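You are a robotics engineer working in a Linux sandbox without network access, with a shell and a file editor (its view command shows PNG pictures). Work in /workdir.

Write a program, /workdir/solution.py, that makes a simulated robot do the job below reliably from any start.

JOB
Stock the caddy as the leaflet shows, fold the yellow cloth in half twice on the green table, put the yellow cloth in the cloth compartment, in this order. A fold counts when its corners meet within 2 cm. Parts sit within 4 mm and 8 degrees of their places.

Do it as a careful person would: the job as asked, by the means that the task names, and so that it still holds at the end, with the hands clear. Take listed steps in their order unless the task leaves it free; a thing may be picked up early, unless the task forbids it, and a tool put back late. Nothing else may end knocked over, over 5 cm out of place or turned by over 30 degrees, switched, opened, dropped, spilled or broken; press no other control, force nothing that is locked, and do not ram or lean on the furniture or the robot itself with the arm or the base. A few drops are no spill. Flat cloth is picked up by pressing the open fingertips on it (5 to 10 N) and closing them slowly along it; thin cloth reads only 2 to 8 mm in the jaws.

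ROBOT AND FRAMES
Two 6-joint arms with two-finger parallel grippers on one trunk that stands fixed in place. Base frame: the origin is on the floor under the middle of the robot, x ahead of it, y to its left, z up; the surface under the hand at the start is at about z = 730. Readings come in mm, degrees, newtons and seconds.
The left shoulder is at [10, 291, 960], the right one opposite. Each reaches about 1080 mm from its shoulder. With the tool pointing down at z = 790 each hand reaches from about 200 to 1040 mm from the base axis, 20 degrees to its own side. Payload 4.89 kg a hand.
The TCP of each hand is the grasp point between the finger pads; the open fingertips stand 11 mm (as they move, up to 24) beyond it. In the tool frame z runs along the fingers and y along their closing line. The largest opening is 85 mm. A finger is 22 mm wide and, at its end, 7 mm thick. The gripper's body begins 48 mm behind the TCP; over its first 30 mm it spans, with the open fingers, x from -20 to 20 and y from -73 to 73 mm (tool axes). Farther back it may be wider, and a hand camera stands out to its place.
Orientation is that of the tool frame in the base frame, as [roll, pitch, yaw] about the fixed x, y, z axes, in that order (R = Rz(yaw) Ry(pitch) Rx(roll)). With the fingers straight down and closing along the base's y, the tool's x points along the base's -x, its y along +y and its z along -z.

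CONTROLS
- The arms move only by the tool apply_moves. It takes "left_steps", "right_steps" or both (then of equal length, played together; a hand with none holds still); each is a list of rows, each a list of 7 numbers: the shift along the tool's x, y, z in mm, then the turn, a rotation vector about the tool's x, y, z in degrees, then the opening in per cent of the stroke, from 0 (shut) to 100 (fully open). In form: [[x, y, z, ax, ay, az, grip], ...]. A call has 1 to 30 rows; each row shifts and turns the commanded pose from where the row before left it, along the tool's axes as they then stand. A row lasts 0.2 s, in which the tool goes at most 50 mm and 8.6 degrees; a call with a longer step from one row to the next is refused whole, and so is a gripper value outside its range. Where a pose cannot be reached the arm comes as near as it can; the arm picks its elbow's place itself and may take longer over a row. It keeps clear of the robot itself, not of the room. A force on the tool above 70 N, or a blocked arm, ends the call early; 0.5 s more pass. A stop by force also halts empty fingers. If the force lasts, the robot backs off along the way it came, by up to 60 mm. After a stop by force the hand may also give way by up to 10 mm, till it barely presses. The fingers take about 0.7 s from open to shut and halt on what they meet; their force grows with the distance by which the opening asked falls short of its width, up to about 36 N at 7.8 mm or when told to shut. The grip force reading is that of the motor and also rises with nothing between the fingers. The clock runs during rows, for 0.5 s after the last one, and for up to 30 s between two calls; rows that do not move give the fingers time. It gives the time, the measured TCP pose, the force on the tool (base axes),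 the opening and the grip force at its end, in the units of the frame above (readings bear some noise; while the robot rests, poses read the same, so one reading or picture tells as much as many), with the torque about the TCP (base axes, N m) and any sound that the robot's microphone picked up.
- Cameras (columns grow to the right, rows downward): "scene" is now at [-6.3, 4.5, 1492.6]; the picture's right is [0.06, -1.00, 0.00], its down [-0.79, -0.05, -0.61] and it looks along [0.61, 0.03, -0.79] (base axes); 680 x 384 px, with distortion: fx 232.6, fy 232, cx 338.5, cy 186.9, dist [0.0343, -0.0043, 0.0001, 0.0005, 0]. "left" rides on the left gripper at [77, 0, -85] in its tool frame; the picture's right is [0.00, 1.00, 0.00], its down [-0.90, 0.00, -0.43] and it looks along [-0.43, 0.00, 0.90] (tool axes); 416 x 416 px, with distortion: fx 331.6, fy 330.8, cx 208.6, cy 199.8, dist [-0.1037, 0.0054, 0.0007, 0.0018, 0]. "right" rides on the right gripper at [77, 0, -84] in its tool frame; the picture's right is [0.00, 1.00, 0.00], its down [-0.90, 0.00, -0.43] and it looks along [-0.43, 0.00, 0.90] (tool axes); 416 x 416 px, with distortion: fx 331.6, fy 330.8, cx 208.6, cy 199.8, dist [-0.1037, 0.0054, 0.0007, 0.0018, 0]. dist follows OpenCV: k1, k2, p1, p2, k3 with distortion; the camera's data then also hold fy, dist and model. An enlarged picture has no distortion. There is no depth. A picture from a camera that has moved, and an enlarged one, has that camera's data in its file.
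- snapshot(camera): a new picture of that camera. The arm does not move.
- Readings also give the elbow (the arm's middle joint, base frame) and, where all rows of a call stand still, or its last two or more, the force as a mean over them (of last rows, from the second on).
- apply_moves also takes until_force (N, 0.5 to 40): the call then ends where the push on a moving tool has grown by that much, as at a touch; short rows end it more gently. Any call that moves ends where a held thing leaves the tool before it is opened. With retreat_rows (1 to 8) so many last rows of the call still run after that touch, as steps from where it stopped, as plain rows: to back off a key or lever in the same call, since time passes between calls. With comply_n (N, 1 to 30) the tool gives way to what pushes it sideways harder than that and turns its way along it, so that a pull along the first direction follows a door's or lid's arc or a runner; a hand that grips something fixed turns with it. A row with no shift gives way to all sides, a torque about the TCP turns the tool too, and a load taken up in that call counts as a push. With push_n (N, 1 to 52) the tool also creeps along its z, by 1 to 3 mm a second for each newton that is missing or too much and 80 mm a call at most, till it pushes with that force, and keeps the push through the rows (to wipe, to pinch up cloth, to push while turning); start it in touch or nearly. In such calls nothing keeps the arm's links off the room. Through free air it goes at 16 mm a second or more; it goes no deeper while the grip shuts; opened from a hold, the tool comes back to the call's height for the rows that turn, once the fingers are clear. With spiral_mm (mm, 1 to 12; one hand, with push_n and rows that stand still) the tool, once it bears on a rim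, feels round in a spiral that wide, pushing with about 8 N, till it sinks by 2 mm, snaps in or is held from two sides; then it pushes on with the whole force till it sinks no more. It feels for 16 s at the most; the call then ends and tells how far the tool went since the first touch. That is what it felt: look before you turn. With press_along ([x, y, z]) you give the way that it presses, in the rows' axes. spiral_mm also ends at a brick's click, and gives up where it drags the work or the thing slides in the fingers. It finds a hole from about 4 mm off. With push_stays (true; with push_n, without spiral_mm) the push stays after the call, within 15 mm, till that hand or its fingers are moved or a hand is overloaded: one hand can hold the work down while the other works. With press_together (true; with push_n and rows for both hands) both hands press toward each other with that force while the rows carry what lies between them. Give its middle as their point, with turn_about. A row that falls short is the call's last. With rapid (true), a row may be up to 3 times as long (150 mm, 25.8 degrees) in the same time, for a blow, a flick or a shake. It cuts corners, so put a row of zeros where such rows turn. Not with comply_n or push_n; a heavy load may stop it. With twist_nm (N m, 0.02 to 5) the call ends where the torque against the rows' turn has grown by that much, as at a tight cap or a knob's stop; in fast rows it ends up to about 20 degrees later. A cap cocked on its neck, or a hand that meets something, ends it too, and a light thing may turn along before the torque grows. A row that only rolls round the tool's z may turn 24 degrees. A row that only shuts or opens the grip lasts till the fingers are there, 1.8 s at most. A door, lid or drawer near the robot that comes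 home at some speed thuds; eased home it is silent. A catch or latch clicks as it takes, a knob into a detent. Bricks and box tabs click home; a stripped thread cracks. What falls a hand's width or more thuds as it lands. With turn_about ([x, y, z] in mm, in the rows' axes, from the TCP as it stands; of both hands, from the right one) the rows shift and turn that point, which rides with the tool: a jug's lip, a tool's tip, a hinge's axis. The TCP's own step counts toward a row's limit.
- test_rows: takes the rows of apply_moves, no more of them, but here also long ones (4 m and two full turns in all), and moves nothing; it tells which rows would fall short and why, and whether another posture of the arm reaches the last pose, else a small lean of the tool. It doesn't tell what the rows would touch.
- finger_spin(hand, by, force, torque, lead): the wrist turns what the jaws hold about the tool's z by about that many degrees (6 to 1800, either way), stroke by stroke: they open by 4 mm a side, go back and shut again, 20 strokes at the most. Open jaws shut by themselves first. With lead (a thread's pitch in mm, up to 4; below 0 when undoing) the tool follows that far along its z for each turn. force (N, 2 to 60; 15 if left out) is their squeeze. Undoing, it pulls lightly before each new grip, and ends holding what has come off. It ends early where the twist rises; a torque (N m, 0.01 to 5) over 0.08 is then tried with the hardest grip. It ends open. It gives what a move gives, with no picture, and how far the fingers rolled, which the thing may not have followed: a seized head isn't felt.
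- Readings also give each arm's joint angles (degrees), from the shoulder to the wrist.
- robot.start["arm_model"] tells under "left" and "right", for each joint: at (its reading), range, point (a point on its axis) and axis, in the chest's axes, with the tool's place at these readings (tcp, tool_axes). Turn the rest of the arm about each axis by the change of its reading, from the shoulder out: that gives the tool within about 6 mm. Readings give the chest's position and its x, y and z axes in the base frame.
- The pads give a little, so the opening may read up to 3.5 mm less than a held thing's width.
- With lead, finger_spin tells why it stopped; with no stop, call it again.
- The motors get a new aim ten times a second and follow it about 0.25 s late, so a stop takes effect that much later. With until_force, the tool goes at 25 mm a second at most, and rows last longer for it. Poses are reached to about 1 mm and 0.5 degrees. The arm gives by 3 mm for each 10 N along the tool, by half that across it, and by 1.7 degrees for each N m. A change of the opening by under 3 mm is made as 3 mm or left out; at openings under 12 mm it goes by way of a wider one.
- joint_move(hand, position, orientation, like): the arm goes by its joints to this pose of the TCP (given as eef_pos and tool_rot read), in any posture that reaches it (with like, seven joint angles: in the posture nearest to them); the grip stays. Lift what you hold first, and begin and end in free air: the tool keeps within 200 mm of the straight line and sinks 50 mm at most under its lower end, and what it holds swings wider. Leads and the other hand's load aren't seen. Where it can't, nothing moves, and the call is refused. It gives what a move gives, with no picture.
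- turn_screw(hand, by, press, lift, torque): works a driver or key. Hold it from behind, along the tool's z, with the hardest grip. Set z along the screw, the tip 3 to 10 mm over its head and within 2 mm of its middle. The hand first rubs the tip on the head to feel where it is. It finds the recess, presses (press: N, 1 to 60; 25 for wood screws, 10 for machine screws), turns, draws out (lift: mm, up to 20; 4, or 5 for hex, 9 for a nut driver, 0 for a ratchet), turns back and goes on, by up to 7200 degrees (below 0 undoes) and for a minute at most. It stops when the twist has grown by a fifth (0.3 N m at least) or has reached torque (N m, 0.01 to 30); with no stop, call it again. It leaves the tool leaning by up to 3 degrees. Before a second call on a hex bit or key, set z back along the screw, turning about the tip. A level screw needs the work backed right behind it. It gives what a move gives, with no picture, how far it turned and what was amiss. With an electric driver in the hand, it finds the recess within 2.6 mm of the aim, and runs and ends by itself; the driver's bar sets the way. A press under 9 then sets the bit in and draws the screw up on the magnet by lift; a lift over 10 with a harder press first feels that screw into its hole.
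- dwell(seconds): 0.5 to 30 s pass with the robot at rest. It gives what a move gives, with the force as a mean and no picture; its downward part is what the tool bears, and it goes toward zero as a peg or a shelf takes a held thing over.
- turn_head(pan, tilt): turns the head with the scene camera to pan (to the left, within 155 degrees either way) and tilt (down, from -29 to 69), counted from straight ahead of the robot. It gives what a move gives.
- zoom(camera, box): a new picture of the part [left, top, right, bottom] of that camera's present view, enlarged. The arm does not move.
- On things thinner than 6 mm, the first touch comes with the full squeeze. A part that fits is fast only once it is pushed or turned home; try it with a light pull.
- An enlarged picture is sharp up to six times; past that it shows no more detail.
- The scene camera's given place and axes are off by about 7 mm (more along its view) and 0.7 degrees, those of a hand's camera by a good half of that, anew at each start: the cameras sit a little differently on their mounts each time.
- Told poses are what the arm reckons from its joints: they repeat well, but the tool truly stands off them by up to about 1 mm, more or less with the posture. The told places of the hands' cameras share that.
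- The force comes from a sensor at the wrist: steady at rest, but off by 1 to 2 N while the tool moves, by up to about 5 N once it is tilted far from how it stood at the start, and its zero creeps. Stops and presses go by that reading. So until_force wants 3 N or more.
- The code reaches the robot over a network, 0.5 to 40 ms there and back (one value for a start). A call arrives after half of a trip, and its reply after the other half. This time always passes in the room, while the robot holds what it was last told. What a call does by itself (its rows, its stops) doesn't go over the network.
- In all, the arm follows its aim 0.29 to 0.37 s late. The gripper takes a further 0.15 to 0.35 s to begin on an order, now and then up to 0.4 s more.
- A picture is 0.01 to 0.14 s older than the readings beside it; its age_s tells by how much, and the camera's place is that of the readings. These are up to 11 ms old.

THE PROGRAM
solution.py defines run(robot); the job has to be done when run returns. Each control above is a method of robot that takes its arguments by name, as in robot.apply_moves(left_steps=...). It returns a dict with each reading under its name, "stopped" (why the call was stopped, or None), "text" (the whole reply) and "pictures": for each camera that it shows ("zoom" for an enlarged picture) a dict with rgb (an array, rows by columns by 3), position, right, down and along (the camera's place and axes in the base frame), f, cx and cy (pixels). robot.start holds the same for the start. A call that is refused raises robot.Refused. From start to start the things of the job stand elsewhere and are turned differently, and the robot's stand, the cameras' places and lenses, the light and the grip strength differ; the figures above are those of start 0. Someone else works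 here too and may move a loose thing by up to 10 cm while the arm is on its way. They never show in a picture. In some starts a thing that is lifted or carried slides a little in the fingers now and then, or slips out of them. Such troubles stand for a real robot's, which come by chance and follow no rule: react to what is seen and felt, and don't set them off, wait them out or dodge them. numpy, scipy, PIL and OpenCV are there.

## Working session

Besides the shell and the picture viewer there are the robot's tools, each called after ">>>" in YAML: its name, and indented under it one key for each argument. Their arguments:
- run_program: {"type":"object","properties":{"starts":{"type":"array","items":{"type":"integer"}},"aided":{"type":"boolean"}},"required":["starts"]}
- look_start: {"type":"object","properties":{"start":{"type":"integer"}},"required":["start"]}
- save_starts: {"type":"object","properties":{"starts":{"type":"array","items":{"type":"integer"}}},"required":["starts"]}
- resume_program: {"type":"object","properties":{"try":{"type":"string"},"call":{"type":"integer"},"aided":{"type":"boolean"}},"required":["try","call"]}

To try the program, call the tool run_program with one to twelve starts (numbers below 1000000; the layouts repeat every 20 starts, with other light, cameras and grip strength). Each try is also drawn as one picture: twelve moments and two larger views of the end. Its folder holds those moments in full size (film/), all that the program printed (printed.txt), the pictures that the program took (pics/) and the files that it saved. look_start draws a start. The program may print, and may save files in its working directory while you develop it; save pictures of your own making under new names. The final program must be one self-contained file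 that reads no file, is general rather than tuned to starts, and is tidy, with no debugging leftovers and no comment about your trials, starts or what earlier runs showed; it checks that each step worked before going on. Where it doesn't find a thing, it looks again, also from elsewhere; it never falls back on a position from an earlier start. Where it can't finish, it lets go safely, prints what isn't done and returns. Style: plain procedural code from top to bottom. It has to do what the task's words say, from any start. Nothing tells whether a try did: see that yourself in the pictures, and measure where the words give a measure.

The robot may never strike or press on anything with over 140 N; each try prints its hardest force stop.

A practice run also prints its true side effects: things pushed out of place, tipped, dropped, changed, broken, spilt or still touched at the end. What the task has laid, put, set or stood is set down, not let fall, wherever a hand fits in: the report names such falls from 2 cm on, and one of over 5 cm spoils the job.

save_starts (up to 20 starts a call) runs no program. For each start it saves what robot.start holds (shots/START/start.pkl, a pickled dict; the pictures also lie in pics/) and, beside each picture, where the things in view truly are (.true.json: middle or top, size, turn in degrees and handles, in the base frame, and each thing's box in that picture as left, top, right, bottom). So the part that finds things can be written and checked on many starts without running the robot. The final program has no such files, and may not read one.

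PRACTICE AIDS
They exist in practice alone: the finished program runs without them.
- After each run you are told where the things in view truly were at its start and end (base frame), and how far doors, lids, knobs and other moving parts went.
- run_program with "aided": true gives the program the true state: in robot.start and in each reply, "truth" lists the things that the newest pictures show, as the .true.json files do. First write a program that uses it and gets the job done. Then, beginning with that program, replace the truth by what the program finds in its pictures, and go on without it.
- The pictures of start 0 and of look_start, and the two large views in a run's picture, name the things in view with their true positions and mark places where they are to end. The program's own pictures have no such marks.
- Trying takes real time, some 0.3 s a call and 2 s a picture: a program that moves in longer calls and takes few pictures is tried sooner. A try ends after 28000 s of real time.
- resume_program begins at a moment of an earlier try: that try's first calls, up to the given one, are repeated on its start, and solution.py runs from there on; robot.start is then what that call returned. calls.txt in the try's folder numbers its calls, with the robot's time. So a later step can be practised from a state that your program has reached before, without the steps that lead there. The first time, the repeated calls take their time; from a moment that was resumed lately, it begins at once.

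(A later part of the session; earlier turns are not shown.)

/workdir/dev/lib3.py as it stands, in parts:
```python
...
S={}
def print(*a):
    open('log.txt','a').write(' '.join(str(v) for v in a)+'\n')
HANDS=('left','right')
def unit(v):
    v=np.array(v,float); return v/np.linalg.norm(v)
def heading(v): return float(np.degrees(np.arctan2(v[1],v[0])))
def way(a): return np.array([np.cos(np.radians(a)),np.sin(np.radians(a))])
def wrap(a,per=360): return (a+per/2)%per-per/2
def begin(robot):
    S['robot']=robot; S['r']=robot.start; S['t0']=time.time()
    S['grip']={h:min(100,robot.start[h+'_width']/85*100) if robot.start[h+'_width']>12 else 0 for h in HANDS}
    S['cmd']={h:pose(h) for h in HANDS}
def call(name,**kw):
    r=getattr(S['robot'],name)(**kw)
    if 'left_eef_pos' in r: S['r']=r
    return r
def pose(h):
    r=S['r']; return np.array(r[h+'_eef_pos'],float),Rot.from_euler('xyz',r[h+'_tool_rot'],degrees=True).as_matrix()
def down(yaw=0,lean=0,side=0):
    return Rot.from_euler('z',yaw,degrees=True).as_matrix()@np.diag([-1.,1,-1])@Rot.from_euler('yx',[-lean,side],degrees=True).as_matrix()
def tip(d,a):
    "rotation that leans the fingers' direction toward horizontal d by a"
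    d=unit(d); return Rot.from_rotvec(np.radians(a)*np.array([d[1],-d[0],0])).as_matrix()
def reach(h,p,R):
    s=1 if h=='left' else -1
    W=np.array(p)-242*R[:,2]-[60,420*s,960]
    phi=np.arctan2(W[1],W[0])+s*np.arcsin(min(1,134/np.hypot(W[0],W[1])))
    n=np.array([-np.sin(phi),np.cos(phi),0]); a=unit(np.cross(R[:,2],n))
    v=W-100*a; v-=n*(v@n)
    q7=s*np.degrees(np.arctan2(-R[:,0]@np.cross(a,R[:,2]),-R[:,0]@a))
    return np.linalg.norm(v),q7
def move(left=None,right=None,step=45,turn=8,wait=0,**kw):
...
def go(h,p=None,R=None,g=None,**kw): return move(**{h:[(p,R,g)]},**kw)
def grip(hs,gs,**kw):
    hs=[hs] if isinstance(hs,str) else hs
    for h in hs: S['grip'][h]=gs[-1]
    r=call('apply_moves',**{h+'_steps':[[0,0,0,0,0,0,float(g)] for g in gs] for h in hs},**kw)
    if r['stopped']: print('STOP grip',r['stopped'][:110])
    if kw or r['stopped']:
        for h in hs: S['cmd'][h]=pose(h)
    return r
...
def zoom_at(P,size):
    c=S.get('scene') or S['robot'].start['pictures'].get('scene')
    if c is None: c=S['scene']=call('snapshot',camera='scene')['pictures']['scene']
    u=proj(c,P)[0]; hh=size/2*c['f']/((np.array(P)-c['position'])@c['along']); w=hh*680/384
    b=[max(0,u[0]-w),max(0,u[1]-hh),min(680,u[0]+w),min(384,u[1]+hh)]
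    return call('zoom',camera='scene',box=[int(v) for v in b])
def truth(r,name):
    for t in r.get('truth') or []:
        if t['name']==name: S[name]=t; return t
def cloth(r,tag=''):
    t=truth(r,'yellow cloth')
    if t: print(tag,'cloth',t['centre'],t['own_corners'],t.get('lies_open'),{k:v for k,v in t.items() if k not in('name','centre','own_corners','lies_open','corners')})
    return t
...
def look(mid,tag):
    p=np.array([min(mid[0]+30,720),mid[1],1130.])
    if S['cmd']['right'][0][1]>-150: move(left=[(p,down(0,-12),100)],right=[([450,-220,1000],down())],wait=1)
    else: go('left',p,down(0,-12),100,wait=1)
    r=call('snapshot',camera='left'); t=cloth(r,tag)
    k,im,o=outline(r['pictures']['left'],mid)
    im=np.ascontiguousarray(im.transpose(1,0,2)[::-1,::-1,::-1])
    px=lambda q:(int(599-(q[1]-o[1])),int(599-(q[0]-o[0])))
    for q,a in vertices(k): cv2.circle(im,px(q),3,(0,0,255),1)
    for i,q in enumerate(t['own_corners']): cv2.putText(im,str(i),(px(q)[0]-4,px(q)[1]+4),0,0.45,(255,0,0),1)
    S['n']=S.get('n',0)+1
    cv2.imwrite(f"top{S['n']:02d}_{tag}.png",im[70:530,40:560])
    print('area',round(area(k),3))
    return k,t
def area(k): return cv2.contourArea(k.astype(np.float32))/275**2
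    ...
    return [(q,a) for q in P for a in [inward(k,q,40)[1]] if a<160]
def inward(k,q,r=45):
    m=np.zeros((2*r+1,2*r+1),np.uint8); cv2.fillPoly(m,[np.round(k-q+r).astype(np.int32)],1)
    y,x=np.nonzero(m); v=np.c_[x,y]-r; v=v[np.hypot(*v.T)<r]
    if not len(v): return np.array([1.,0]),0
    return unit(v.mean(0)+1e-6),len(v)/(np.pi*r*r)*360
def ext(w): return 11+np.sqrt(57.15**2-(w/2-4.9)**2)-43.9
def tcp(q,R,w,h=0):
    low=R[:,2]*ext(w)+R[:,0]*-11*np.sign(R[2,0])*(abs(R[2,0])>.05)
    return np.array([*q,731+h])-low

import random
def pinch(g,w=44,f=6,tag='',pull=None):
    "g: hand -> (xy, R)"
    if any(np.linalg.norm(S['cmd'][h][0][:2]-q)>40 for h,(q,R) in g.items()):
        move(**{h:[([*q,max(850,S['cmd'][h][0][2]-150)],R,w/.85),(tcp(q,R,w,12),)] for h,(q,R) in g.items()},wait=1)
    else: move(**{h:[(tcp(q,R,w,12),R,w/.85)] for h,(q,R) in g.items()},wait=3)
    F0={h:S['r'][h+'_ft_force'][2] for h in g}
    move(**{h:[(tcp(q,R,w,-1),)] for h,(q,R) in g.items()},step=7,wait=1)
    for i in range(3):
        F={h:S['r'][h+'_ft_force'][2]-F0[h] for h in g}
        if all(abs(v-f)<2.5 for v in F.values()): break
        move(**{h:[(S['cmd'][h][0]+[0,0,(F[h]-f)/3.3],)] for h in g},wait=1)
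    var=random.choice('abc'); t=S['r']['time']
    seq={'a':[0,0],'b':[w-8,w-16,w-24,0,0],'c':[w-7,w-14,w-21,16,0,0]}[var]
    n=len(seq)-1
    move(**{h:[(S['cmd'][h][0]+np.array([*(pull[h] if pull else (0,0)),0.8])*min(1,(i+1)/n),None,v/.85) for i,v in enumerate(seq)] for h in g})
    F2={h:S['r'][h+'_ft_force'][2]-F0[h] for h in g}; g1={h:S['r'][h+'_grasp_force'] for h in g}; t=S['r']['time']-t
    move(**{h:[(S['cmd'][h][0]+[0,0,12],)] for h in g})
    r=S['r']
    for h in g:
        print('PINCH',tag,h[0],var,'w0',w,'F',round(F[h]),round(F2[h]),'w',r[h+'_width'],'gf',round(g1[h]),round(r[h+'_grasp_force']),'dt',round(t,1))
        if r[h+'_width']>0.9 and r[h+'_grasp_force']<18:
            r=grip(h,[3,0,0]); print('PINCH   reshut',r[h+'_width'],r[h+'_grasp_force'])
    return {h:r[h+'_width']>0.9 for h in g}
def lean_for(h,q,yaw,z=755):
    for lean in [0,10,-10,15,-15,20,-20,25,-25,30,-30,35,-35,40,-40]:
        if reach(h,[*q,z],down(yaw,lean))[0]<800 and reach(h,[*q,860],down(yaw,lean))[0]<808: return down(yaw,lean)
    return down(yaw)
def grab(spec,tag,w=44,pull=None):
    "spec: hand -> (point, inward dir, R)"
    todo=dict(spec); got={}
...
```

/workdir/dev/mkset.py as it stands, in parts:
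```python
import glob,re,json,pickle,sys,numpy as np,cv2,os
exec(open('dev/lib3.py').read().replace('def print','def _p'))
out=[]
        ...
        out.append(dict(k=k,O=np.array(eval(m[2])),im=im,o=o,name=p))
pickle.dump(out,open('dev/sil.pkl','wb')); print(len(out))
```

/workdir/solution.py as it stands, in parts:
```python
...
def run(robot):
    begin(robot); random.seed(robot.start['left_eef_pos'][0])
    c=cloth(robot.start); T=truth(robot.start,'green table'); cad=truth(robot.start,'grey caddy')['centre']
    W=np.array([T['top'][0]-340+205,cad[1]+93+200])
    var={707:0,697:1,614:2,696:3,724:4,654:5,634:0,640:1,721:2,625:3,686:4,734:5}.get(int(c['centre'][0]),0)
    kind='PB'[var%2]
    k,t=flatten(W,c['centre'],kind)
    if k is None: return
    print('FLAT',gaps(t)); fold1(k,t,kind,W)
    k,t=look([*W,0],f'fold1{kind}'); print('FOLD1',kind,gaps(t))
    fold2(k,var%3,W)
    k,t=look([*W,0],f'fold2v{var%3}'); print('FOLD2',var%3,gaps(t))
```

View /workdir/pics/m.png

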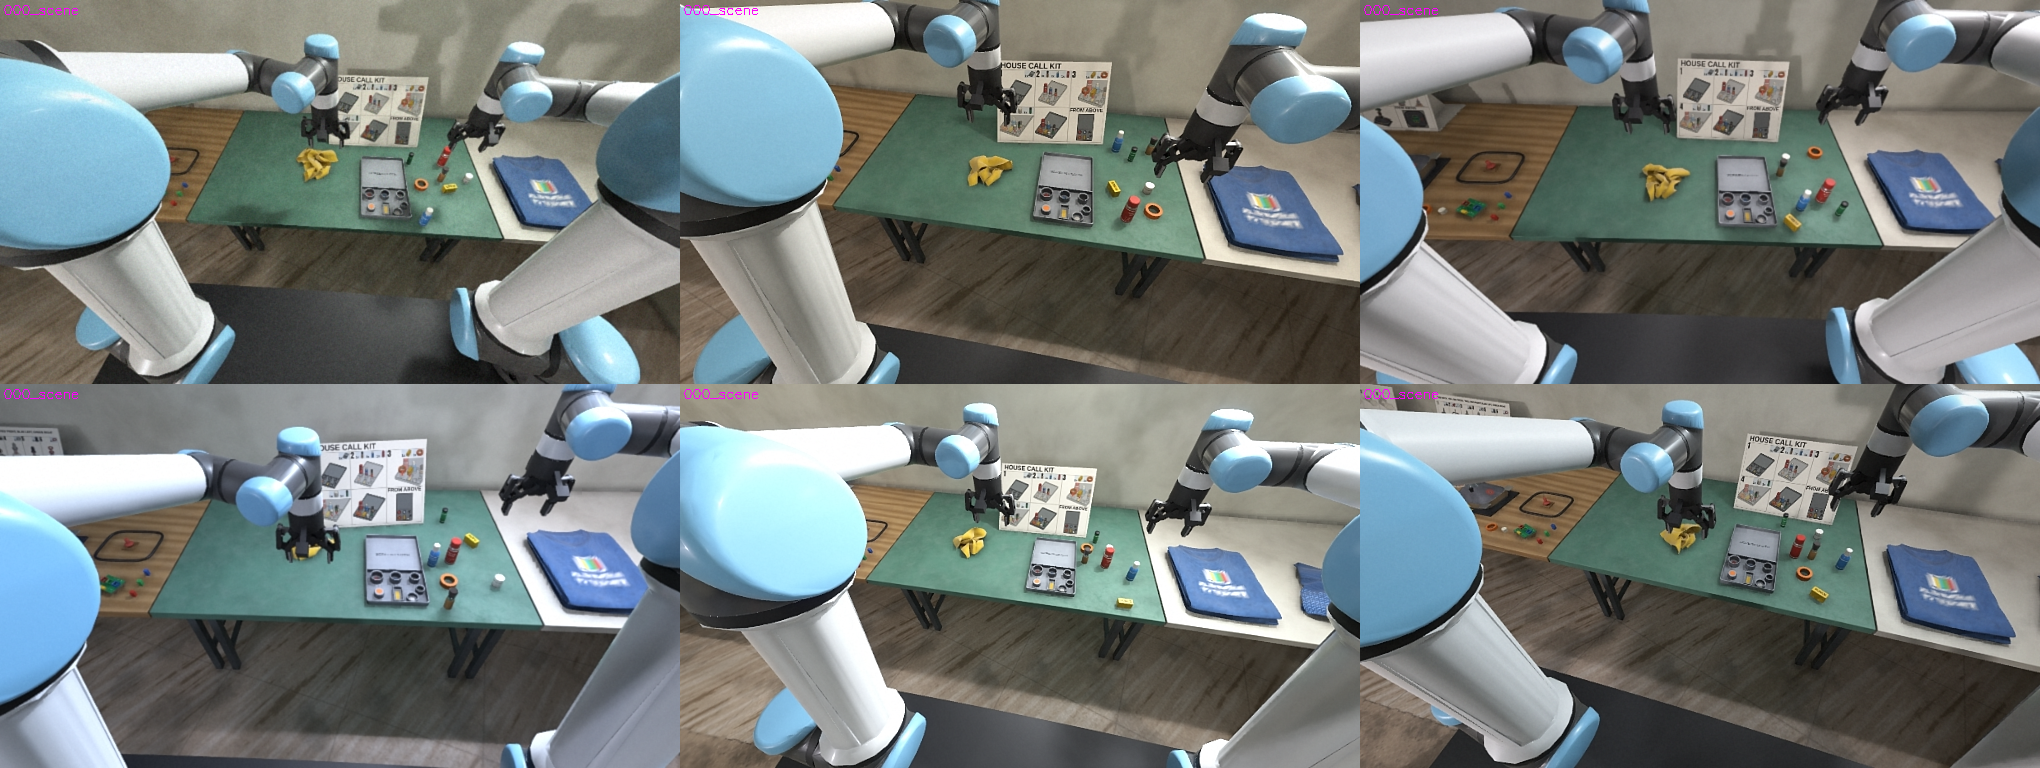

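```bash
cd /workdir; cat > dev/sc.py <<'E'
import pickle,numpy as np,cv2
exec(open('dev/lib3.py').read().replace('def print','def _p'))
D=pickle.load(open('dev/sil.pkl','rb'))
def vertices(k):
    P=cv2.approxPolyDP(k.astype(np.float32)[:,None],4,True)[:,0].astype(float)
    V=sorted([(inward(k,q,40)[1],tuple(q)) for q in P]); out=[]
    for a,q in V:
        q=np.array(q)
        if a<155 and all(np.linalg.norm(q-o[0])>22 for o in out):
            d=inward(k,q,40)[0]; near=k[np.linalg.norm(k-q,axis=1)<14]; q=near[np.argmin(near@d)]
            out.append((q,inward(k,q,40)[1],inward(k,q,16)[1],inward(k,q,75)[1]))
    return out
rows=[]
for n,d in enumerate(D):
    k=d['k']; O=d['O'][:,:2]; V=vertices(k); d['V']=V
    for i,a in enumerate(V):
        for b in V[:i]:
            L=np.linalg.norm(a[0]-b[0])
            if L<170: continue
            e=(b[0]-a[0])/L; s=(k-a[0])@e; o=(k-a[0])@[-e[1],e[0]]; o*=np.sign(o.mean())
            out=max(0,-o.min())
            hull=[o[(abs(s-t)<2)].min() for t in np.linspace(20,L-20,12)]
            da=np.linalg.norm(O-a[0],axis=1); db=np.linalg.norm(O-b[0],axis=1)
            true=da.min()<18 and db.min()<18 and (da.argmin()-db.argmin())%2==1
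            rows.append((n,true,L,out,max(hull),*a[1:],*b[1:],area(k),o.max(),da.min(),db.min()))
R=np.array(rows,float); pickle.dump((R,D),open('dev/pairs.pkl','wb'))
np.set_printoptions(linewidth=200,suppress=True)
T=R[R[:,1]==1]; print(len(T),len(R),len(set(T[:,0])))
print(np.percentile(T[:,2:],[2,10,25,50,75,90,98],axis=0).round(1))
F=R[(R[:,1]==0)&(R[:,3]<25)]; print(len(F)); print(np.percentile(F[:,2:],[2,10,25,50,75,90,98],axis=0).round(1))
# single corners
C=np.array([(np.linalg.norm(d['O'][:,:2]-v[0],axis=1).min()<15,*v[1:],area(d['k'])) for d in D for v in d['V']],float)
for lo in range(20,160,10):
    m=(C[:,1]>=lo)&(C[:,1]<lo+10); print(lo,m.sum(),C[m,0].mean().round(2), (m&(C[:,4]>.55)).sum(), C[m&(C[:,4]>.55),0].mean().round(2))
for lo in range(20,180,10):
    m=(C[:,2]>=lo)&(C[:,2]<lo+10); print('r16',lo,m.sum(),C[m,0].mean().round(2))
E
python3 dev/sc.py 2>/dev/null
```

```text
103 1136 58
[[175.4   0.3 -13.1  84.8  96.7  74.8  49.2  58.4  42.1   0.3 121.4   1.4   1. ]
 [190.8   1.5  -7.7  93.5 103.5  91.1  62.5  76.6  54.4   0.3 140.3   2.2   2. ]
 [210.7   3.2  -2.9 100.1 111.5  94.6  69.9  88.9  67.4   0.4 174.2   4.    3.2]
 [238.8   7.7   1.1 107.7 118.6 100.1  89.  102.5  86.9   0.6 226.8   6.    7.3]
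 [263.4  17.3  10.2 118.1 129.8 113.9  96.3 113.7  93.3   0.8 258.5   8.8   9.5]
 [270.6  32.5  18.  141.7 146.3 132.5 106.3 123.8  99.3   0.8 268.1  13.   14.3]
 [275.3  64.5  26.9 152.  156.6 155.1 116.1 153.5 114.5   0.9 275.3  16.   17.2]]
292
[[172.    0.5 -10.   89.2 106.3  67.8  47.   69.6  42.6   0.2  96.6   4.1   1.4]
 [178.4   1.9  -5.2 103.5 119.1  80.1  63.3  88.2  54.8   0.3 113.7  12.2   3. ]
 [196.4   5.   -2.1 112.4 130.3  97.5  86.  104.7  72.6   0.3 128.7  24.6   7.5]
 [222.5  12.    2.6 127.9 142.8 114.4 100.9 117.9  92.2   0.4 162.   41.9  21.2]
 [253.3  18.9  13.1 140.8 155.9 128.2 113.7 131.3 103.6   0.7 218.8  63.6  46.5]
 [274.6  22.5  22.4 147.5 165.1 138.8 127.  145.  116.2   0.8 265.1  87.3  74.6]
 [318.2  24.4  38.8 153.9 180.5 149.8 140.1 163.5 130.7   0.8 273.7 106.6  99.7]]
20 0 nan 0 nan
30 2 1.0 0 nan
40 6 0.83 2 0.5
50 16 0.94 3 0.67
60 26 0.88 7 1.0
70 30 0.77 6 0.83
80 52 0.69 12 0.92
90 107 0.61 32 0.78
100 113 0.5 23 0.74
110 91 0.26 17 0.35
120 87 0.1 18 0.11
130 98 0.07 12 0.08
140 98 0.11 16 0.19
150 49 0.06 5 0.0
r16 20 0 nan
r16 30 0 nan
r16 40 1 1.0
r16 50 6 1.0
r16 60 6 1.0
r16 70 17 0.94
r16 80 22 0.82
r16 90 40 0.88
r16 100 69 0.71
r16 110 122 0.53
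r16 120 105 0.36
r16 130 101 0.15
r16 140 118 0.11
r16 150 88 0.1
r16 160 57 0.07
r16 170 14 0.29
```

```bash
cd /workdir; cat > dev/sc2.py <<'E'
import pickle,numpy as np,cv2
R,D=pickle.load(open('dev/pairs.pkl','rb'))
n,true,L,out,hull,a40,a16,a75,b40,b16,b75,ar,dep,da,db=R.T
p=lambda v:np.maximum(0,v)
c=(p(a16-100)+p(b16-100)+p(a40-98)+p(b40-98))/20+p(264-L)/30+p(L-282)/25+p(out-10)/12
rows=[]
for i in range(len(D)):
    m=np.nonzero(n==i)[0]
    if not len(m): continue
    j=m[np.argmin(c[m])]; rows.append((c[j],true[j],true[m].max(),ar[j],L[j],da[j],db[j],i))
rows=np.array(sorted(rows)); np.set_printoptions(linewidth=200,suppress=True)
for lo,hi in((0,1),(1,2),(2,3),(3,4),(4,5),(5,7),(7,99)):
    m=(rows[:,0]>=lo)&(rows[:,0]<hi); print(lo,hi,m.sum(),'top true',rows[m,1].sum(),'any true',rows[m,2].sum(),'one true',((rows[m,5]<18)|(rows[m,6]<18)).sum(),'area',rows[m,3].mean().round(2))
ims=[]
for r in rows:
    if r[1]==0 and r[0]<5:
        d=D[int(r[-1])]; im=d['im'][...,::-1].copy(); j=np.nonzero((n==r[-1])&(c==r[0]))[0][0]
        V=d['V']
        for i,a in enumerate(V):
            for b in V[:i]:
                if abs(np.linalg.norm(a[0]-b[0])-L[j])<1e-6: cv2.line(im,tuple((a[0]-d['o']).astype(int)),tuple((b[0]-d['o']).astype(int)),(0,0,255),2)
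        for i,q in enumerate(d['O']): cv2.putText(im,str(i),tuple((q[:2]-d['o']+[-6,6]).astype(int)),0,0.7,(255,0,0),2)
        cv2.putText(im,'%.1f'%r[0],(110,120),0,1,(255,255,255),2)
        ims.append(cv2.resize(im[90:510,90:510],(230,230),interpolation=cv2.INTER_AREA))
ims+=[ims[0]*0]*(-len(ims)%8)
cv2.imwrite('pics/m.png',np.vstack([np.hstack(ims[i:i+8]) for i in range(0,len(ims),8)]))
E
python3 dev/sc2.py
```

```text
0 1 14 top true 11.0 any true 12.0 one true 13 area 0.72
1 2 15 top true 9.0 any true 11.0 one true 14 area 0.58
2 3 21 top true 12.0 any true 15.0 one true 19 area 0.46
3 4 11 top true 1.0 any true 4.0 one true 8 area 0.42
4 5 25 top true 6.0 any true 9.0 one true 21 area 0.35
5 7 32 top true 2.0 any true 7.0 one true 25 area 0.32
7 99 8 top true 0.0 any true 0.0 one true 5 area 0.3
```

View /workdir/pics/m.png

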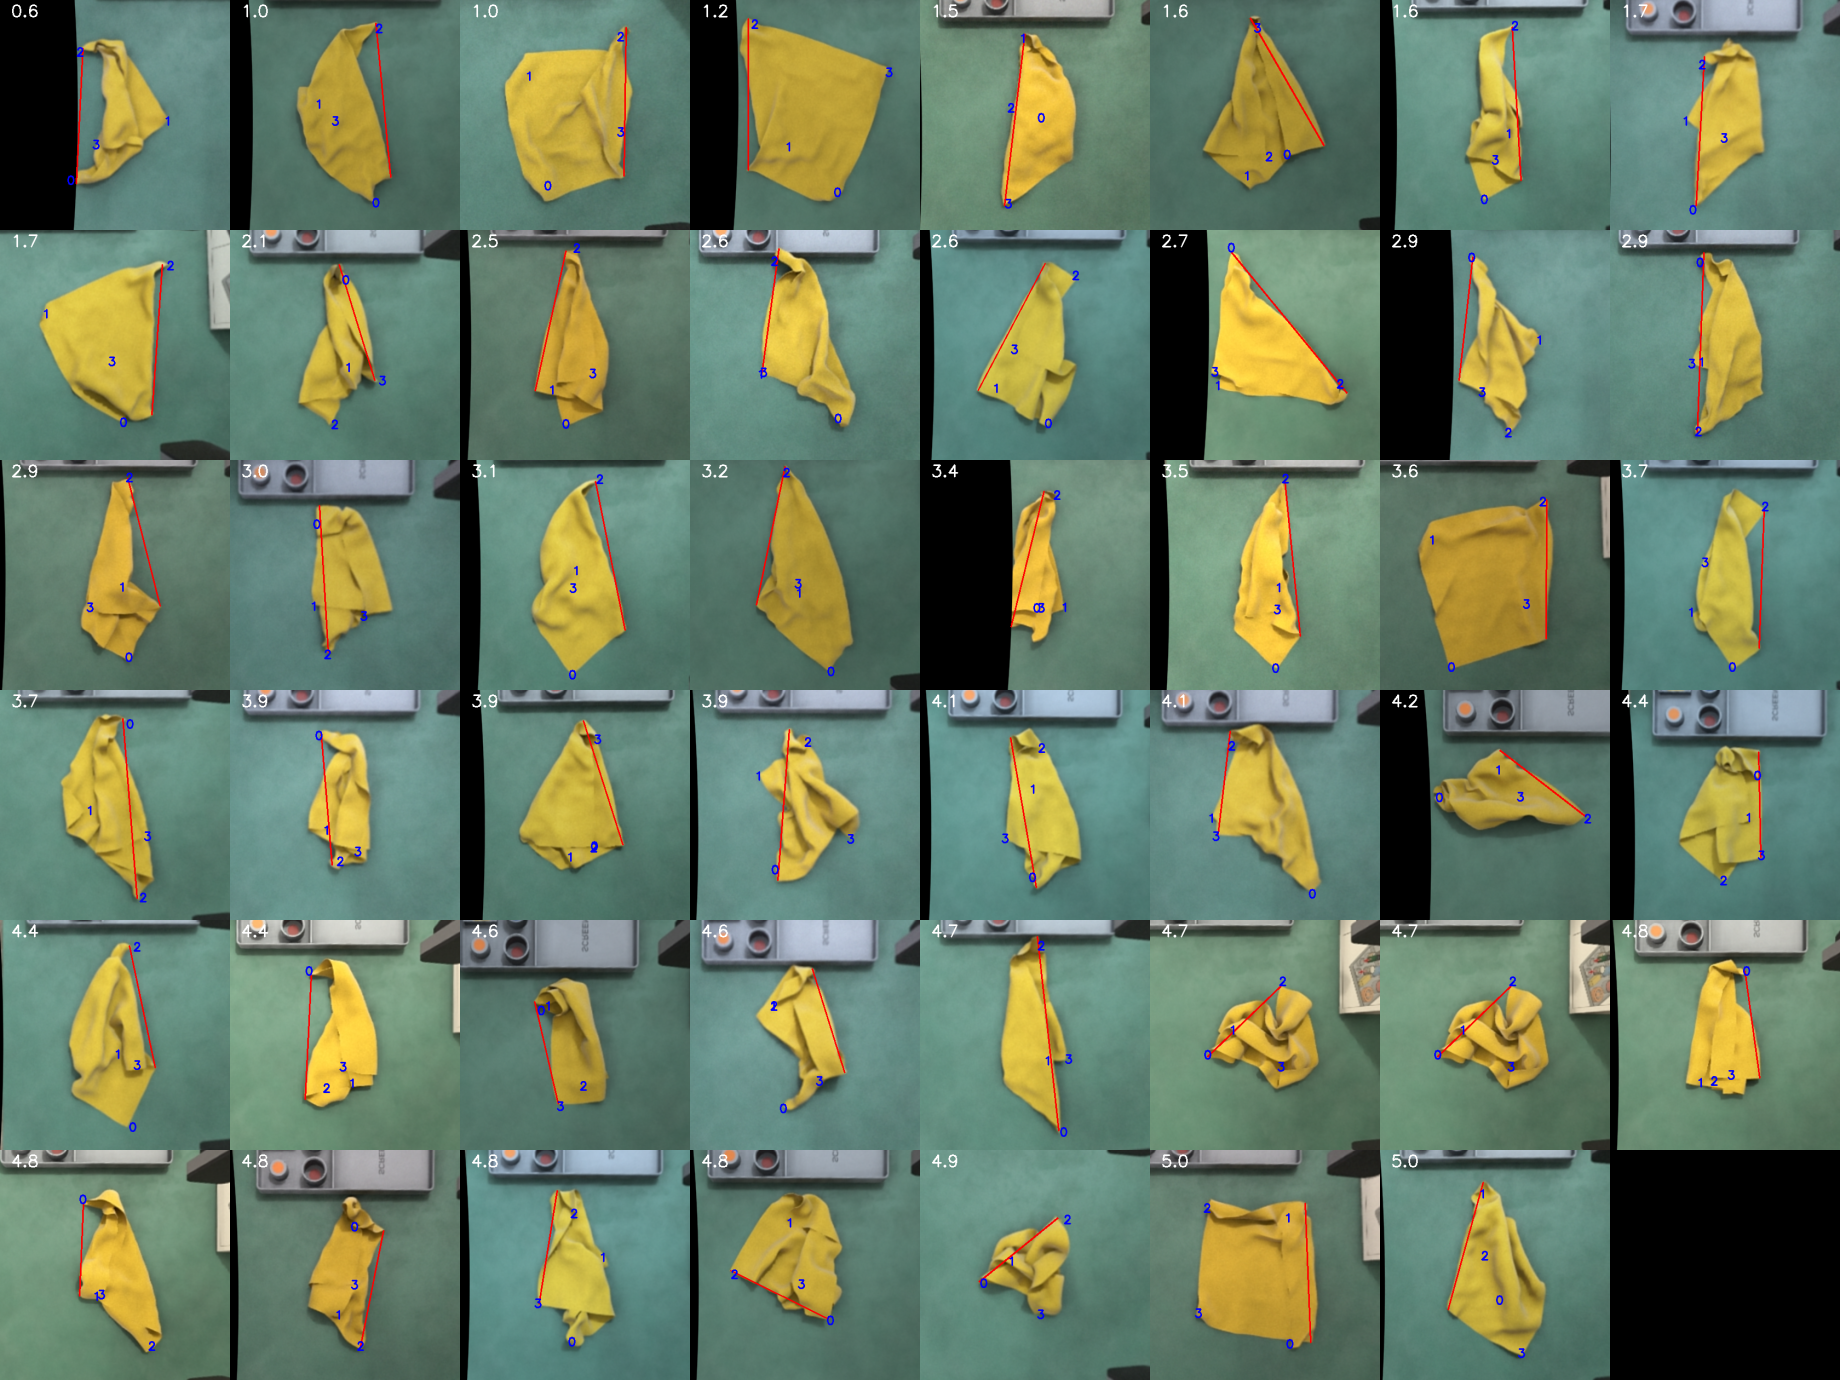

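```bash
cd /workdir; python3 - <<'E'
s=open('dev/lib3.py').read()
s=s[:s.index('def vertices(k)')]
s+='''def inward(k,q,r=45):
    m=np.zeros((2*r+1,2*r+1),np.uint8); cv2.fillPoly(m,[np.round(k-q+r).astype(np.int32)],1)
    y,x=np.nonzero(m); v=np.c_[x,y]-r; v=v[np.hypot(*v.T)<r]
    if not len(v): return np.array([1.,0]),0
    return unit(v.mean(0)+1e-6),len(v)/(np.pi*r*r)*360
def vertices(k):
    "[(point, bluntness)]"
    P=cv2.approxPolyDP(k.astype(np.float32)[:,None],4,True)[:,0].astype(float); out=[]
    for q in sorted(P,key=lambda q:inward(k,q,40)[1]):
        d,a=inward(k,q,40)
        if a<155 and all(np.linalg.norm(q-o[0])>22 for o in out):
            near=k[np.linalg.norm(k-q,axis=1)<14]; q=near[np.argmin(near@d)]
            out.append((q,(max(0,inward(k,q,16)[1]-100)+max(0,inward(k,q,40)[1]-98))/20))
    return out
def ext(w): return 11+np.sqrt(57.15**2-(w/2-4.9)**2)-43.9
def tcp(q,R,w,h=0):
    low=R[:,2]*ext(w)+R[:,0]*-11*np.sign(R[2,0])*(abs(R[2,0])>.05)
    return np.array([*q,731+h])-low
def Rz(a): return Rot.from_euler('z',a,degrees=True).as_matrix()
def norm(v): return float(np.linalg.norm(v))
SH={'left':np.array([60,420.]),'right':np.array([60,-420.])}
def leaned(h,q,z,R):
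    for a in range(0,46,3):
        Ra=tip(np.array(q)-SH[h],a)@R; p=np.array([*q,730+z])-24*Ra[:,2]
        if reach(h,p,Ra)[0]<798: break
    return p,Ra
def tips(h):
    p,R=S['cmd'][h]; return p+24*R[:,2]
def clearance(p,R,w):
    B=np.array([[77,0,-95,34],[0,w/2+18,-50,22],[0,-w/2-18,-50,22],[0,0,-110,45],[0,0,-170,45],[0,0,-242,60],[0,w/2+4,10,11],[0,-w/2-4,10,11]])
    P=p+B[:,:3]@R.T; best=1e9
    for c,half,A in S['boxes']:
        d=abs((P-c)@A)-half; best=min(best,(np.linalg.norm(np.maximum(d,0),axis=1)+np.minimum(d.max(1),0)-B[:,3]).min())
    return min(best,(P[:4,2]-B[:4,3]).min()-730)
def pinch_pose(h,q,d,turn=0,to=None,w=44,slack=45):
    "(cost,R)"
    best=(99,None)
    for off in [o for o in(0,15,-15,30,-30,45,-45) if abs(o)<=slack]:
        for flip in(0,180):
            for lean in(0,12,-12,22,-22,32,-32):
                yaw=wrap(heading(d)+off+flip); c=abs(off)/30+abs(lean)/25+abs(yaw)/400
                if c>=best[0]: continue
                R=down(yaw,lean); p=tcp(q,R,w); dist,q7=reach(h,p,R)
                if dist>800 or reach(h,p+[0,0,50],R)[0]>806 or abs(q7)>155 or clearance(p,R,w)<6: continue
                if to is not None:
                    q2=reach(h,*leaned(h,to,100,down(yaw+turn)))[1]
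                    if abs(q2)>155 or abs(q2-q7)>160: continue
                best=(c,R)
    return best
def upright(R): return down(heading(R[:2,1])-90)
def pinch(g,w=44,f=6,tag='',pull=None):
    "g: hand -> (xy, R)"
    if any(norm(tips(h)[:2]-q)>40 for h,(q,R) in g.items()):
        move(**{h:[(*leaned(h,q,max(120,tips(h)[2]-880),R),w/.85),(tcp(q,R,w,50),R),(tcp(q,R,w,12),)] for h,(q,R) in g.items()},wait=1)
    else: move(**{h:[(tcp(q,R,w,12),R,w/.85)] for h,(q,R) in g.items()},wait=3)
    F0={h:S['r'][h+'_ft_force'][2] for h in g}
    move(**{h:[(tcp(q,R,w,-1),)] for h,(q,R) in g.items()},step=7,wait=1)
    for i in range(3):
        F={h:S['r'][h+'_ft_force'][2]-F0[h] for h in g}
        if all(abs(v-f)<2.5 for v in F.values()): break
        move(**{h:[(S['cmd'][h][0]+[0,0,np.clip((F[h]-f)/3.3,-4,8)],)] for h in g},wait=1)
    t=S['r']['time']
    move(**{h:[(S['cmd'][h][0]+np.array([*(pull[h] if pull else (0,0)),0.8]),None,0),(None,)] for h in g})
    F2={h:S['r'][h+'_ft_force'][2]-F0[h] for h in g}; g1={h:S['r'][h+'_grasp_force'] for h in g}; t=S['r']['time']-t
    move(**{h:[(S['cmd'][h][0]+[0,0,12],)] for h in g})
    r=S['r']
    for h in g:
        print('PINCH',tag,h[0],'w0',w,'F',round(F[h]),round(F2[h]),'w',r[h+'_width'],'gf',round(g1[h]),round(r[h+'_grasp_force']),'dt',round(t,1))
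        if 0.9<r[h+'_width']<5 and r[h+'_grasp_force']<18:
            r=grip(h,[3,0,0]); print('PINCH   reshut',r[h+'_width'],r[h+'_grasp_force'])
    return {h:r[h+'_width']>0.9 for h in g}
def grab(spec,tag,w=44,pull=None):
    "spec: hand -> (point, inward dir, R)"
    todo=dict(spec); got={}
    for n in range(3):
        g={h:(q+d*3*n,R) for h,(q,d,R) in todo.items()}
        ok=pinch(g,w+5*n,tag=f'{tag}{n}',pull=pull if n==0 else None)
        for h in g:
            if ok[h]: got[h]=g[h]; del todo[h]
        if not todo: break
    return got
def letgo(hs,w=40):
    move(**{h:[(None,None,w/.85)] for h in hs},wait=1)
    move(**{h:[leaned(h,tips(h)[:2],max(120,tips(h)[2]-730),upright(S['cmd'][h][1]))] for h in hs})
'''
s=s.replace("""    if S['cmd']['right'][0][1]>-150: move(left=[(p,down(0,-12),100)],right=[([450,-220,1000],down())],wait=1)
    else: go('left',p,down(0,-12),100,wait=1)""","""    ways={'left':[leaned('left',tips('left')[:2],300,upright(S['cmd']['left'][1])),(p,down(0,-12),100)]}
    if S['cmd']['right'][0][1]>-150: ways['right']=[leaned('right',tips('right')[:2],250,upright(S['cmd']['right'][1])),([480,-160,1030],down())]
    move(**ways,wait=1)""").replace("for q,a in vertices(k)","for q,_ in vertices(k)")
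open('dev/lib4.py','w').write(s)
E
cat > dev/flat4.py <<'E'
def rel(tag,size=380):
    P=np.mean([tips(h) for h in HANDS if S['r'][h+'_width']<15] or [tips('left')],0)
    t=truth(zoom_at([P[0]-40,P[1],(P[2]+730)/2],size),'yellow cloth')
    if t: print(tag,'tips',[tips(h).round().astype(int).tolist() for h in HANDS],'corners',np.array(t['own_corners']).astype(int).tolist())
    return t
def kite(k,A):
    d,_=inward(k,A,30); q=A+d*22; x=S['front']+200; y=S['wall']
    best=min(((pinch_pose('left',q,d,t,(x,y+70))[0]+abs(wrap(heading(d)+t-90))/100,t) for t in(0,45,-45,90,-90)))
    turn=best[1]; c,R=pinch_pose('left',q,d,turn,(x,y+70))
    if R is None: return None
    g=grab({'left':(q,d,R)},'kite',w=38)
    if not g: letgo(['left']); return None
    R1=Rz(turn)@upright(R)
    move(left=[leaned('left',q,200,upright(R)),leaned('left',(x,y+580),390,R1)],wait=1)
    rel('kitehang',520)
    move(left=[leaned('left',(x,y+480),345,R1),leaned('left',(x,y+130),30,R1),leaned('left',(x,y+75),10,R1)],step=35)
    letgo(['left'])
    return np.array([x,y+55])
def span_path(D,mid,z,yaws,head=90):
    return {h:leaned(h,np.array(mid)+s*way(head)*D/2,z,down(yaws[h]+head-90)) for h,s in zip(HANDS,(1,-1))}
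def carry(*ps,**kw): return move(**{h:[p[h] for p in ps] for h in HANDS},**kw)
def plan_edge(k,a,b,exact=False):
    "a for the left hand, b for the right"
    v=unit(a-b); head=wrap(heading(v)-80)+80
    if not -12<head<165: return None
    u=np.array([-v[1],v[0]]); s=-1
    if (k.mean(0)-a)@u>0: u=-u; s=1
    spec={}; cost=abs(head-80)/120
    for h,q,e in(('left',a,1),('right',b,-1)):
        d=unit(-u-e*v) if exact else inward(k,q)[0]; q=q+d*(28 if exact else 24)
        c,R=pinch_pose(h,q,d,90-head,(S['front']+180,S['wall']+187+e*115),slack=15 if exact else 45)
        if R is None: return None
        spec[h]=(q,d,R); cost+=c
    return cost,spec,head,s
def take_edge(plan,tag,x,z,w):
    _,spec,head,s=plan; v=way(head)
    g=grab(spec,tag,pull={'left':-v*10,'right':v*10},w=w)
    if len(g)<2: letgo(HANDS); return None
    if tag=='fold': rel('pinched',330)
    a,b=g['left'][0],g['right'][0]; D=norm(a-b)-14; m=(a+b)/2
    yaws={h:heading(g[h][1][:2,1])-90+90-head for h in HANDS}; e=np.array([x,S['wall']+187])
    n=int(abs(head-90)/30)+1
    carry(span_path(D,m,110,yaws,head),*[span_path(D,m+(e-m)*f,110+(z-110)*min(1,1.5*f),yaws,head+(90-head)*f) for f in np.arange(1,n+1)/n])
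    return D,yaws,e[1]
def taut(D):
    pl,pr=S['cmd']['left'][0],S['cmd']['right'][0]; e=max(10,(320-D)/2)
    move(left=[(pl+[0,e,0],)],right=[(pr-[0,e,0],)],step=4,until_force=3)
    S['cmd']={h:pose(h) for h in HANDS}; D=tips('left')[1]-tips('right')[1]; print('span',round(D),S['r']['left_width'],S['r']['right_width'])
    return D-5
def farthest(): return min(S['front']+355,60+np.sqrt(1005**2-(S['wall']+72+420)**2))
def stretch(plan):
    s=plan[3]; x0,x1=(S['front']+5,farthest()-15) if s>0 else (farthest()+10,S['front']+45)
    r=take_edge(plan,'edge',x0,275,38)
    if r is None: return []
    D,yaws,y=r; D=taut(D); print('D',round(r[0]),round(D),'dir',s); rel('hang',420)
    P=lambda x,z:span_path(D,(x,y),z,yaws)
    carry(P(x0+s*25,245),P(x0+s*85,205),P(x1-s*30,22),P(x1,8),step=30)
    held=[tips(h)[:2] for h in HANDS]
    letgo(HANDS)
    return held
def edges(k,held,A):
    V=vertices(k); out=[]; p=lambda v:max(0,v)
    if A is not None:
        A=min((q for q,c in V),key=lambda q:norm(q-A)); C=max((q for q,c in V),key=lambda q:norm(q-A))
    for i,(a,ca) in enumerate(V):
        for j,(b,cb) in enumerate(V):
            L=norm(a-b)
            if L<180 or L>335: continue
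            e=(b-a)/L; o=(k-a)@[-e[1],e[0]]; o*=np.sign(o.mean())
            c=ca+cb+p(264-L)/30+p(L-282)/25+p(-o.min()-10)/12
            if A is not None:
                if a is not A and b is not A: c+=3
                else: c-=ca if a is A else cb; c+=2*(L>290 and (a is C or b is C))
            c+=[0,.5,3][sum(any(norm(q-h)<45 for h in held) for q in(a,b))]
            if c<9:
                pl=plan_edge(k,a,b)
                if pl: out.append((c+pl[0],pl,a,b))
    return sorted(out,key=lambda e:e[0])
def square(k):
    V=[q for q,c in vertices(k) if c<1.2]
    if len(V)<4 or area(k)<.83: return None
    V=np.array(sorted(V,key=lambda q:-norm(q-k.mean(0)))[:4]); V=V[np.argsort([wrap(heading(q-k.mean(0))) for q in V])]
    L=np.linalg.norm(V-np.roll(V,1,0),axis=1); print('sides',L.round())
    return V if L.min()>245 and L.max()<292 else None
def flatten(mid):
    held=[]; A=None; best=0; stale=0
    for n in range(8):
        k,t=look(mid,f's{n}'); mid=[S['front']+190,S['wall']+200]
        V=square(k)
        if V is not None: return k,V
        E=edges(k,held,A); print('best',[(round(e[0],1),e[2],e[3]) for e in E[:3]])
        if E and E[0][0]<(8 if A is not None or area(k)>.5 else 3):
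            held=stretch(E[0][1]); A=None
        else:
            A=min(vertices(k),key=lambda v:v[1]-norm(v[0]-k.mean(0))/40+3*any(norm(v[0]-p)<45 for p in held+[A] if p is not None))[0]
            A=kite(k,A); held=[]
    return None,None
def gaps(t):
    O=np.array(t['own_corners']); return [int(np.linalg.norm(O[i]-O[j])) for i in range(4) for j in range(i)]
def snap(h,tag):
    r=call('snapshot',camera=h); cv2.imwrite(f'cam_{tag}_{h}.png',r['pictures'][h]['rgb'][...,::-1]); return r
def fold1(k,V):
    plan=plan_edge(k,V[3],V[0],True)
    if plan is None: print('no plan'); return
    x0=S['front']+10; r=take_edge(plan,'fold',x0,265,44)
    if r is None: return
    D,yaws,y=r; D=taut(D); P=lambda x,z:span_path(D,(x,y),z,yaws)
    carry(P(x0+25,240),P(x0+90,195),P(x0+200,110),P(x0+260,90),step=28)
    t=rel('half',330)
    carry(P(x0+200,85),P(x0+150,55),step=25,wait=1)
    for h in HANDS: t=truth(snap(h,'before1'),'yellow cloth') or t
    rel('before',330)
    O=np.array(t['own_corners']); O=O[np.argsort(O[:,2])[:2],:2]; b,a=O[np.argsort(O[:,1])]; head=heading(a-b); e=(a+b)/2+way(head-90)*19
    carry(span_path(D,e+[25,0],28,yaws,head),span_path(D,e,6,yaws,head),step=20,wait=1)
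    for h in HANDS: snap(h,'held1')
    rel('held',330)
    letgo(HANDS)
    return True
def fold2(k):
    box=cv2.boxPoints(cv2.minAreaRect(k.astype(np.float32))).astype(float)
    i=np.argsort(box[:,1]); a=box[i[:2]].mean(0); b=box[i[2:]].mean(0); u=unit(a-b); v=np.array([-u[1],u[0]])
    R=down(heading(v)); g=grab({'left':(a-u*29,-u,R)},'fold2_')
    if not g: return
    snap('left','pinched2'); rel('pinched2',330)
    x,y=S['front']+170,S['wall']+70; P=lambda yy,z,xx=x,R=down():leaned('left',(xx,yy),z,R)
    move(left=[leaned('left',g['left'][0],100,R),P(y,250)],wait=2)
    rel('hang2',400)
    move(left=[P(y+25,220),P(y+90,180),P(y+200,100),P(y+260,85)],step=28)
    rel('half2',330)
    move(left=[P(y+200,80),P(y+150,55)],step=25,wait=1); t=truth(snap('left','before2'),'yellow cloth'); rel('before2',330)
    O=np.array(t['own_corners']); O=O[np.argsort(O[:,1])[:2],:2].mean(0)
    move(left=[P(O[1]+33,28,O[0]+68),P(O[1]+8,8,O[0]+68)],step=20,wait=1)
    snap('left','held2'); rel('held2',330); letgo(['left'])
    return True
def stow(k):
    box=cv2.boxPoints(cv2.minAreaRect(k.astype(np.float32))).astype(float)
    i=np.argsort(box[:,1]); a=box[i[:2]].mean(0); b=box[i[2:]].mean(0); u=unit(a-b); v=np.array([-u[1],u[0]])
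    R=down(heading(v)); g=grab({'left':(a-u*33-v*12,-u,R)},'stow_',w=50)
    if not g: return
    cx,cy=S['caddy']; x=cx+66-12; P=lambda yy,z:leaned('left',(x,yy),z,down())
    move(left=[leaned('left',g['left'][0],180,R),P(cy+75,180)],wait=2); rel('hang3',300)
    move(left=[P(cy+72,118),P(cy+50,95),P(cy-40,32),P(cy-60,20)],step=20); rel('held3',300)
    letgo(['left'],28)
def run(robot):
    begin(robot)
    c=cloth(robot.start); cad=truth(robot.start,'grey caddy')['centre']
    S['caddy']=cad[:2]; S['front']=cad[0]-195; S['wall']=cad[1]+93
    I=np.eye(3); S['boxes']=[(np.array([*cad[:2],744]),np.array([155,93,14]),I),(np.array([cad[0]-50,cad[1],785]),np.array([20,80,48]),I),
      (np.array([cad[0]+194+48+10,cad[1]+120,862]),np.array([10,210,141]),Rot.from_euler('y',20,degrees=True).as_matrix())]
    k,V=flatten(c['centre']); W=[S['front']+170,S['wall']+200]
    if k is None: return
    print('FLAT',S['r']['time'],gaps(S['yellow cloth']))
    if not fold1(k,V): return
    k,t=look(W,'fold1'); print('FOLD1',gaps(t))
    if not fold2(k): return
    k,t=look(W,'fold2'); print('FOLD2',gaps(t))
    stow(k)
    k,t=look([cad[0]+66,cad[1]+40],'stow'); print('STOW',gaps(t))
E
cat dev/lib4.py dev/flat4.py > solution.py; cat > dev/t4.py <<'E'
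import pickle,time
exec(open('solution.py').read().replace('def print','def _p'))
D=pickle.load(open('dev/sil.pkl','rb')); L=pickle.load(open('dev/layouts.pkl','rb'))
import re
for d in D[::9]:
    cad=L[int(re.search(r'start(\d+)',d['name'])[1])]['grey caddy']['centre']
    S['caddy']=cad[:2]; S['front']=cad[0]-195; S['wall']=cad[1]+93
    I=np.eye(3); S['boxes']=[(np.array([*cad[:2],744]),np.array([155,93,14]),I),(np.array([cad[0]-50,cad[1],785]),np.array([20,80,48]),I),
      (np.array([cad[0]+194+48+10,cad[1]+120,862]),np.array([10,210,141]),Rot.from_euler('y',20,degrees=True).as_matrix())]
    t=time.time(); E=edges(d['k'],[],None); print(d['name'],round(time.time()-t,2),[(round(e[0],1),round(e[1][0],1),round(e[1][2]),e[1][3]) for e in E[:3]],square(d['k']) is not None)
E
python3 dev/t4.py
```

```text
runs/006_start0/pics/002_left.png 0.02 [(np.float64(5.4), 0.7, 136, -1), (np.float64(9.3), 0.7, 152, -1)] False
runs/006_start1/pics/033_left.png 0.02 [(2.8, 0.4, 105, 1), (2.8, 0.7, 19, 1), (3.3, 0.3, 91, -1)] False
runs/006_start2/pics/069_left.png 0.03 [(np.float64(6.2), 0.9, 3, 1), (np.float64(6.6), 0.6, 39, -1), (np.float64(6.6), 0.6, 47, -1)] False
runs/006_start3/pics/087_left.png 0.03 [(np.float64(1.5), 0.3, 90, -1), (2.3, 0.7, 20, 1), (np.float64(6.2), 0.5, 114, 1)] False
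runs/006_start6/pics/016_left.png 0.02 [(4.4, 0.3, 73, 1), (5.1, 0.6, 118, -1), (np.float64(7.1), 0.7, 132, 1)] False
runs/006_start7/pics/047_left.png 0.02 [(5.2, 0.4, 101, 1), (np.float64(7.1), 0.6, 110, -1), (np.float64(7.5), 0.5, 86, 1)] False
runs/006_start8/pics/077_left.png 0.08 [(np.float64(5.3), 1.5, 85, -1), (np.float64(6.5), 1.5, 83, -1), (np.float64(7.5), 0.3, 86, 1)] False
runs/008_start1/pics/002_left.png 0.02 [(np.float64(6.9), 0.8, 163, -1)] False
runs/008_start10/pics/034_left.png 0.05 [(np.float64(2.5), 0.3, 73, 1), (np.float64(3.5), 0.5, 106, -1), (np.float64(5.0), 0.5, 93, -1)] False
runs/008_start11/pics/076_left.png 0.03 [(np.float64(1.8), 0.3, 88, 1), (1.8, 0.3, 95, -1), (2.2, 0.8, 5, -1)] False
runs/008_start2/pics/091_left.png 0.11 [(np.float64(4.5), 0.4, 59, -1), (np.float64(6.3), 1.4, 86, 1), (np.float64(6.8), 1.4, 94, 1)] False
runs/008_start4/pics/019_left.png 0.02 [(3.2, 0.2, 79, 1), (np.float64(9.1), 0.4, 117, -1)] False
runs/008_start6/pics/052_left.png 0.17 [(np.float64(4.4), 1.5, 92, -1), (5.0, 1.4, 96, -1), (np.float64(5.9), 0.2, 77, 1)] False
runs/008_start7/pics/079_left.png 0.03 [(np.float64(7.5), 0.2, 80, -1), (np.float64(7.7), 0.3, 76, -1), (np.float64(8.8), 0.5, 95, 1)] False
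```

```bash
cd /workdir; cat > dev/mock.py <<'E'
import pickle,json,cv2,numpy as np,sys,os,glob
from scipy.spatial.transform import Rotation as Rot
class Mock:
    class Refused(Exception): pass
    def __init__(s,start,pics):
        s.start=pickle.load(open(f'/workdir/shots/{start}/start.pkl','rb')); s.T=list(pickle.load(open('/workdir/dev/layouts.pkl','rb'))[start].values()); s.start['truth']=s.T
        s.r={k:v for k,v in s.start.items() if k!='pictures'}; s.pics=pics; s.n=0
        s.P={h:(np.array(s.r[h+'_eef_pos']),Rot.from_euler('xyz',s.r[h+'_tool_rot'],degrees=True).as_matrix()) for h in('left','right')}
    def apply_moves(s,**kw):
        s.r=dict(s.r,stopped=None,text='')
        for h in s.P:
            p,R=s.P[h]; rows=kw.get(h+'_steps',[]); assert len(rows)<=30
            for w in rows:
                assert np.linalg.norm(w[:3])<=50 and np.linalg.norm(w[3:6])<=8.6 and 0<=w[6]<=100,w
                p=p+R@w[:3]; R=R@Rot.from_rotvec(np.radians(w[3:6])).as_matrix(); s.r[h+'_width']=max(2,w[6]*.85)
            s.P[h]=p,R; s.r[h+'_eef_pos']=list(p); s.r[h+'_tool_rot']=list(Rot.from_matrix(R).as_euler('xyz',degrees=True)); s.r[h+'_grasp_force']=36
            s.r[h+'_ft_force']=[0,0,max(0,755-p[2])*3]
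        s.r['time']+=.5+.2*max(len(kw.get(h+'_steps',[])) for h in s.P); return s.r
    def snapshot(s,camera):
        p=s.pics[min(s.n,len(s.pics)-1)]; s.n+=camera=='left'; c={k:np.array(v) if isinstance(v,list) else v for k,v in json.load(open(p[:-3]+'json')).items()}; c['rgb']=cv2.imread(p)[...,::-1].copy()
        return dict(s.r,pictures={camera:c})
    def zoom(s,camera,box): return dict(s.r,pictures={})
if __name__=='__main__':
    os.makedirs('/tmp/mock',exist_ok=True); os.chdir('/tmp/mock'); open('log.txt','w'); G={}; exec(open('/workdir/solution.py').read(),G)
    G['run'](Mock(10,sorted(glob.glob('/workdir/runs/008_start10/pics/*left.png'))[1:])); print(open('log.txt').read())
E
python3 dev/mock.py | grep -v 'cloth \|PINCH\|tips' | cut -c1-150
```

```text
area 0.22
best [(np.float64(5.6), array([619., 190.]), array([762.,  74.]))]
area 0.414
best [(4.5, array([769., 157.]), array([722., -65.])), (np.float64(6.3), array([619., 205.]), array([722., -65.])), (np.float64(8.2), array([717., 264
span 320 2 2
D 197 315 dir 1
area 0.284
best [(np.float64(2.5), array([763., 127.]), array([698., -84.])), (np.float64(3.5), array([626., 169.]), array([698., -84.])), (np.float64(5.0), arra
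span 320 2 2
D 166 315 dir 1
area 0.339
best [(5.5, array([762., 121.]), array([ 711., -101.])), (np.float64(8.8), array([651., 164.]), array([ 711., -101.]))]
area 0.412
best [(4.8, array([781., 228.]), array([726., -67.])), (np.float64(6.9), array([752., 261.]), array([726., -67.])), (np.float64(9.0), array([624., 139
span 320 2 2
D 266 315 dir 1
area 0.591
best [(np.float64(2.6), array([658., 224.]), array([716., -22.])), (np.float64(5.8), array([881., 187.]), array([658., 224.])), (8.0, array([848., 222
span 320 2 2
D 201 315 dir -1
area 0.906
sides [265. 261. 262. 267.]
FLAT 125.8 [65, 192, 127, 118, 110, 179]
span 320 2 2
area 0.476
FOLD1 [65, 192, 127, 118, 110, 179]
area 0.476
FOLD2 [65, 192, 127, 118, 110, 179]
REACH left [ 720. -150. 1130.] 908 30
area 0.319
STOW [65, 192, 127, 118, 110, 179]
```

```bash
cd /workdir; python3 - <<'E'
s=open('dev/lib4.py').read()
s=s.replace("(p,down(0,-12),100)]}","(*leaned('left',p[:2],376,down(0,-12)),100)]}")
open('dev/lib4.py','w').write(s)
E
cat dev/lib4.py dev/flat4.py > solution.py; python3 dev/mock.py | grep REACH
```

```text
(no output)
```

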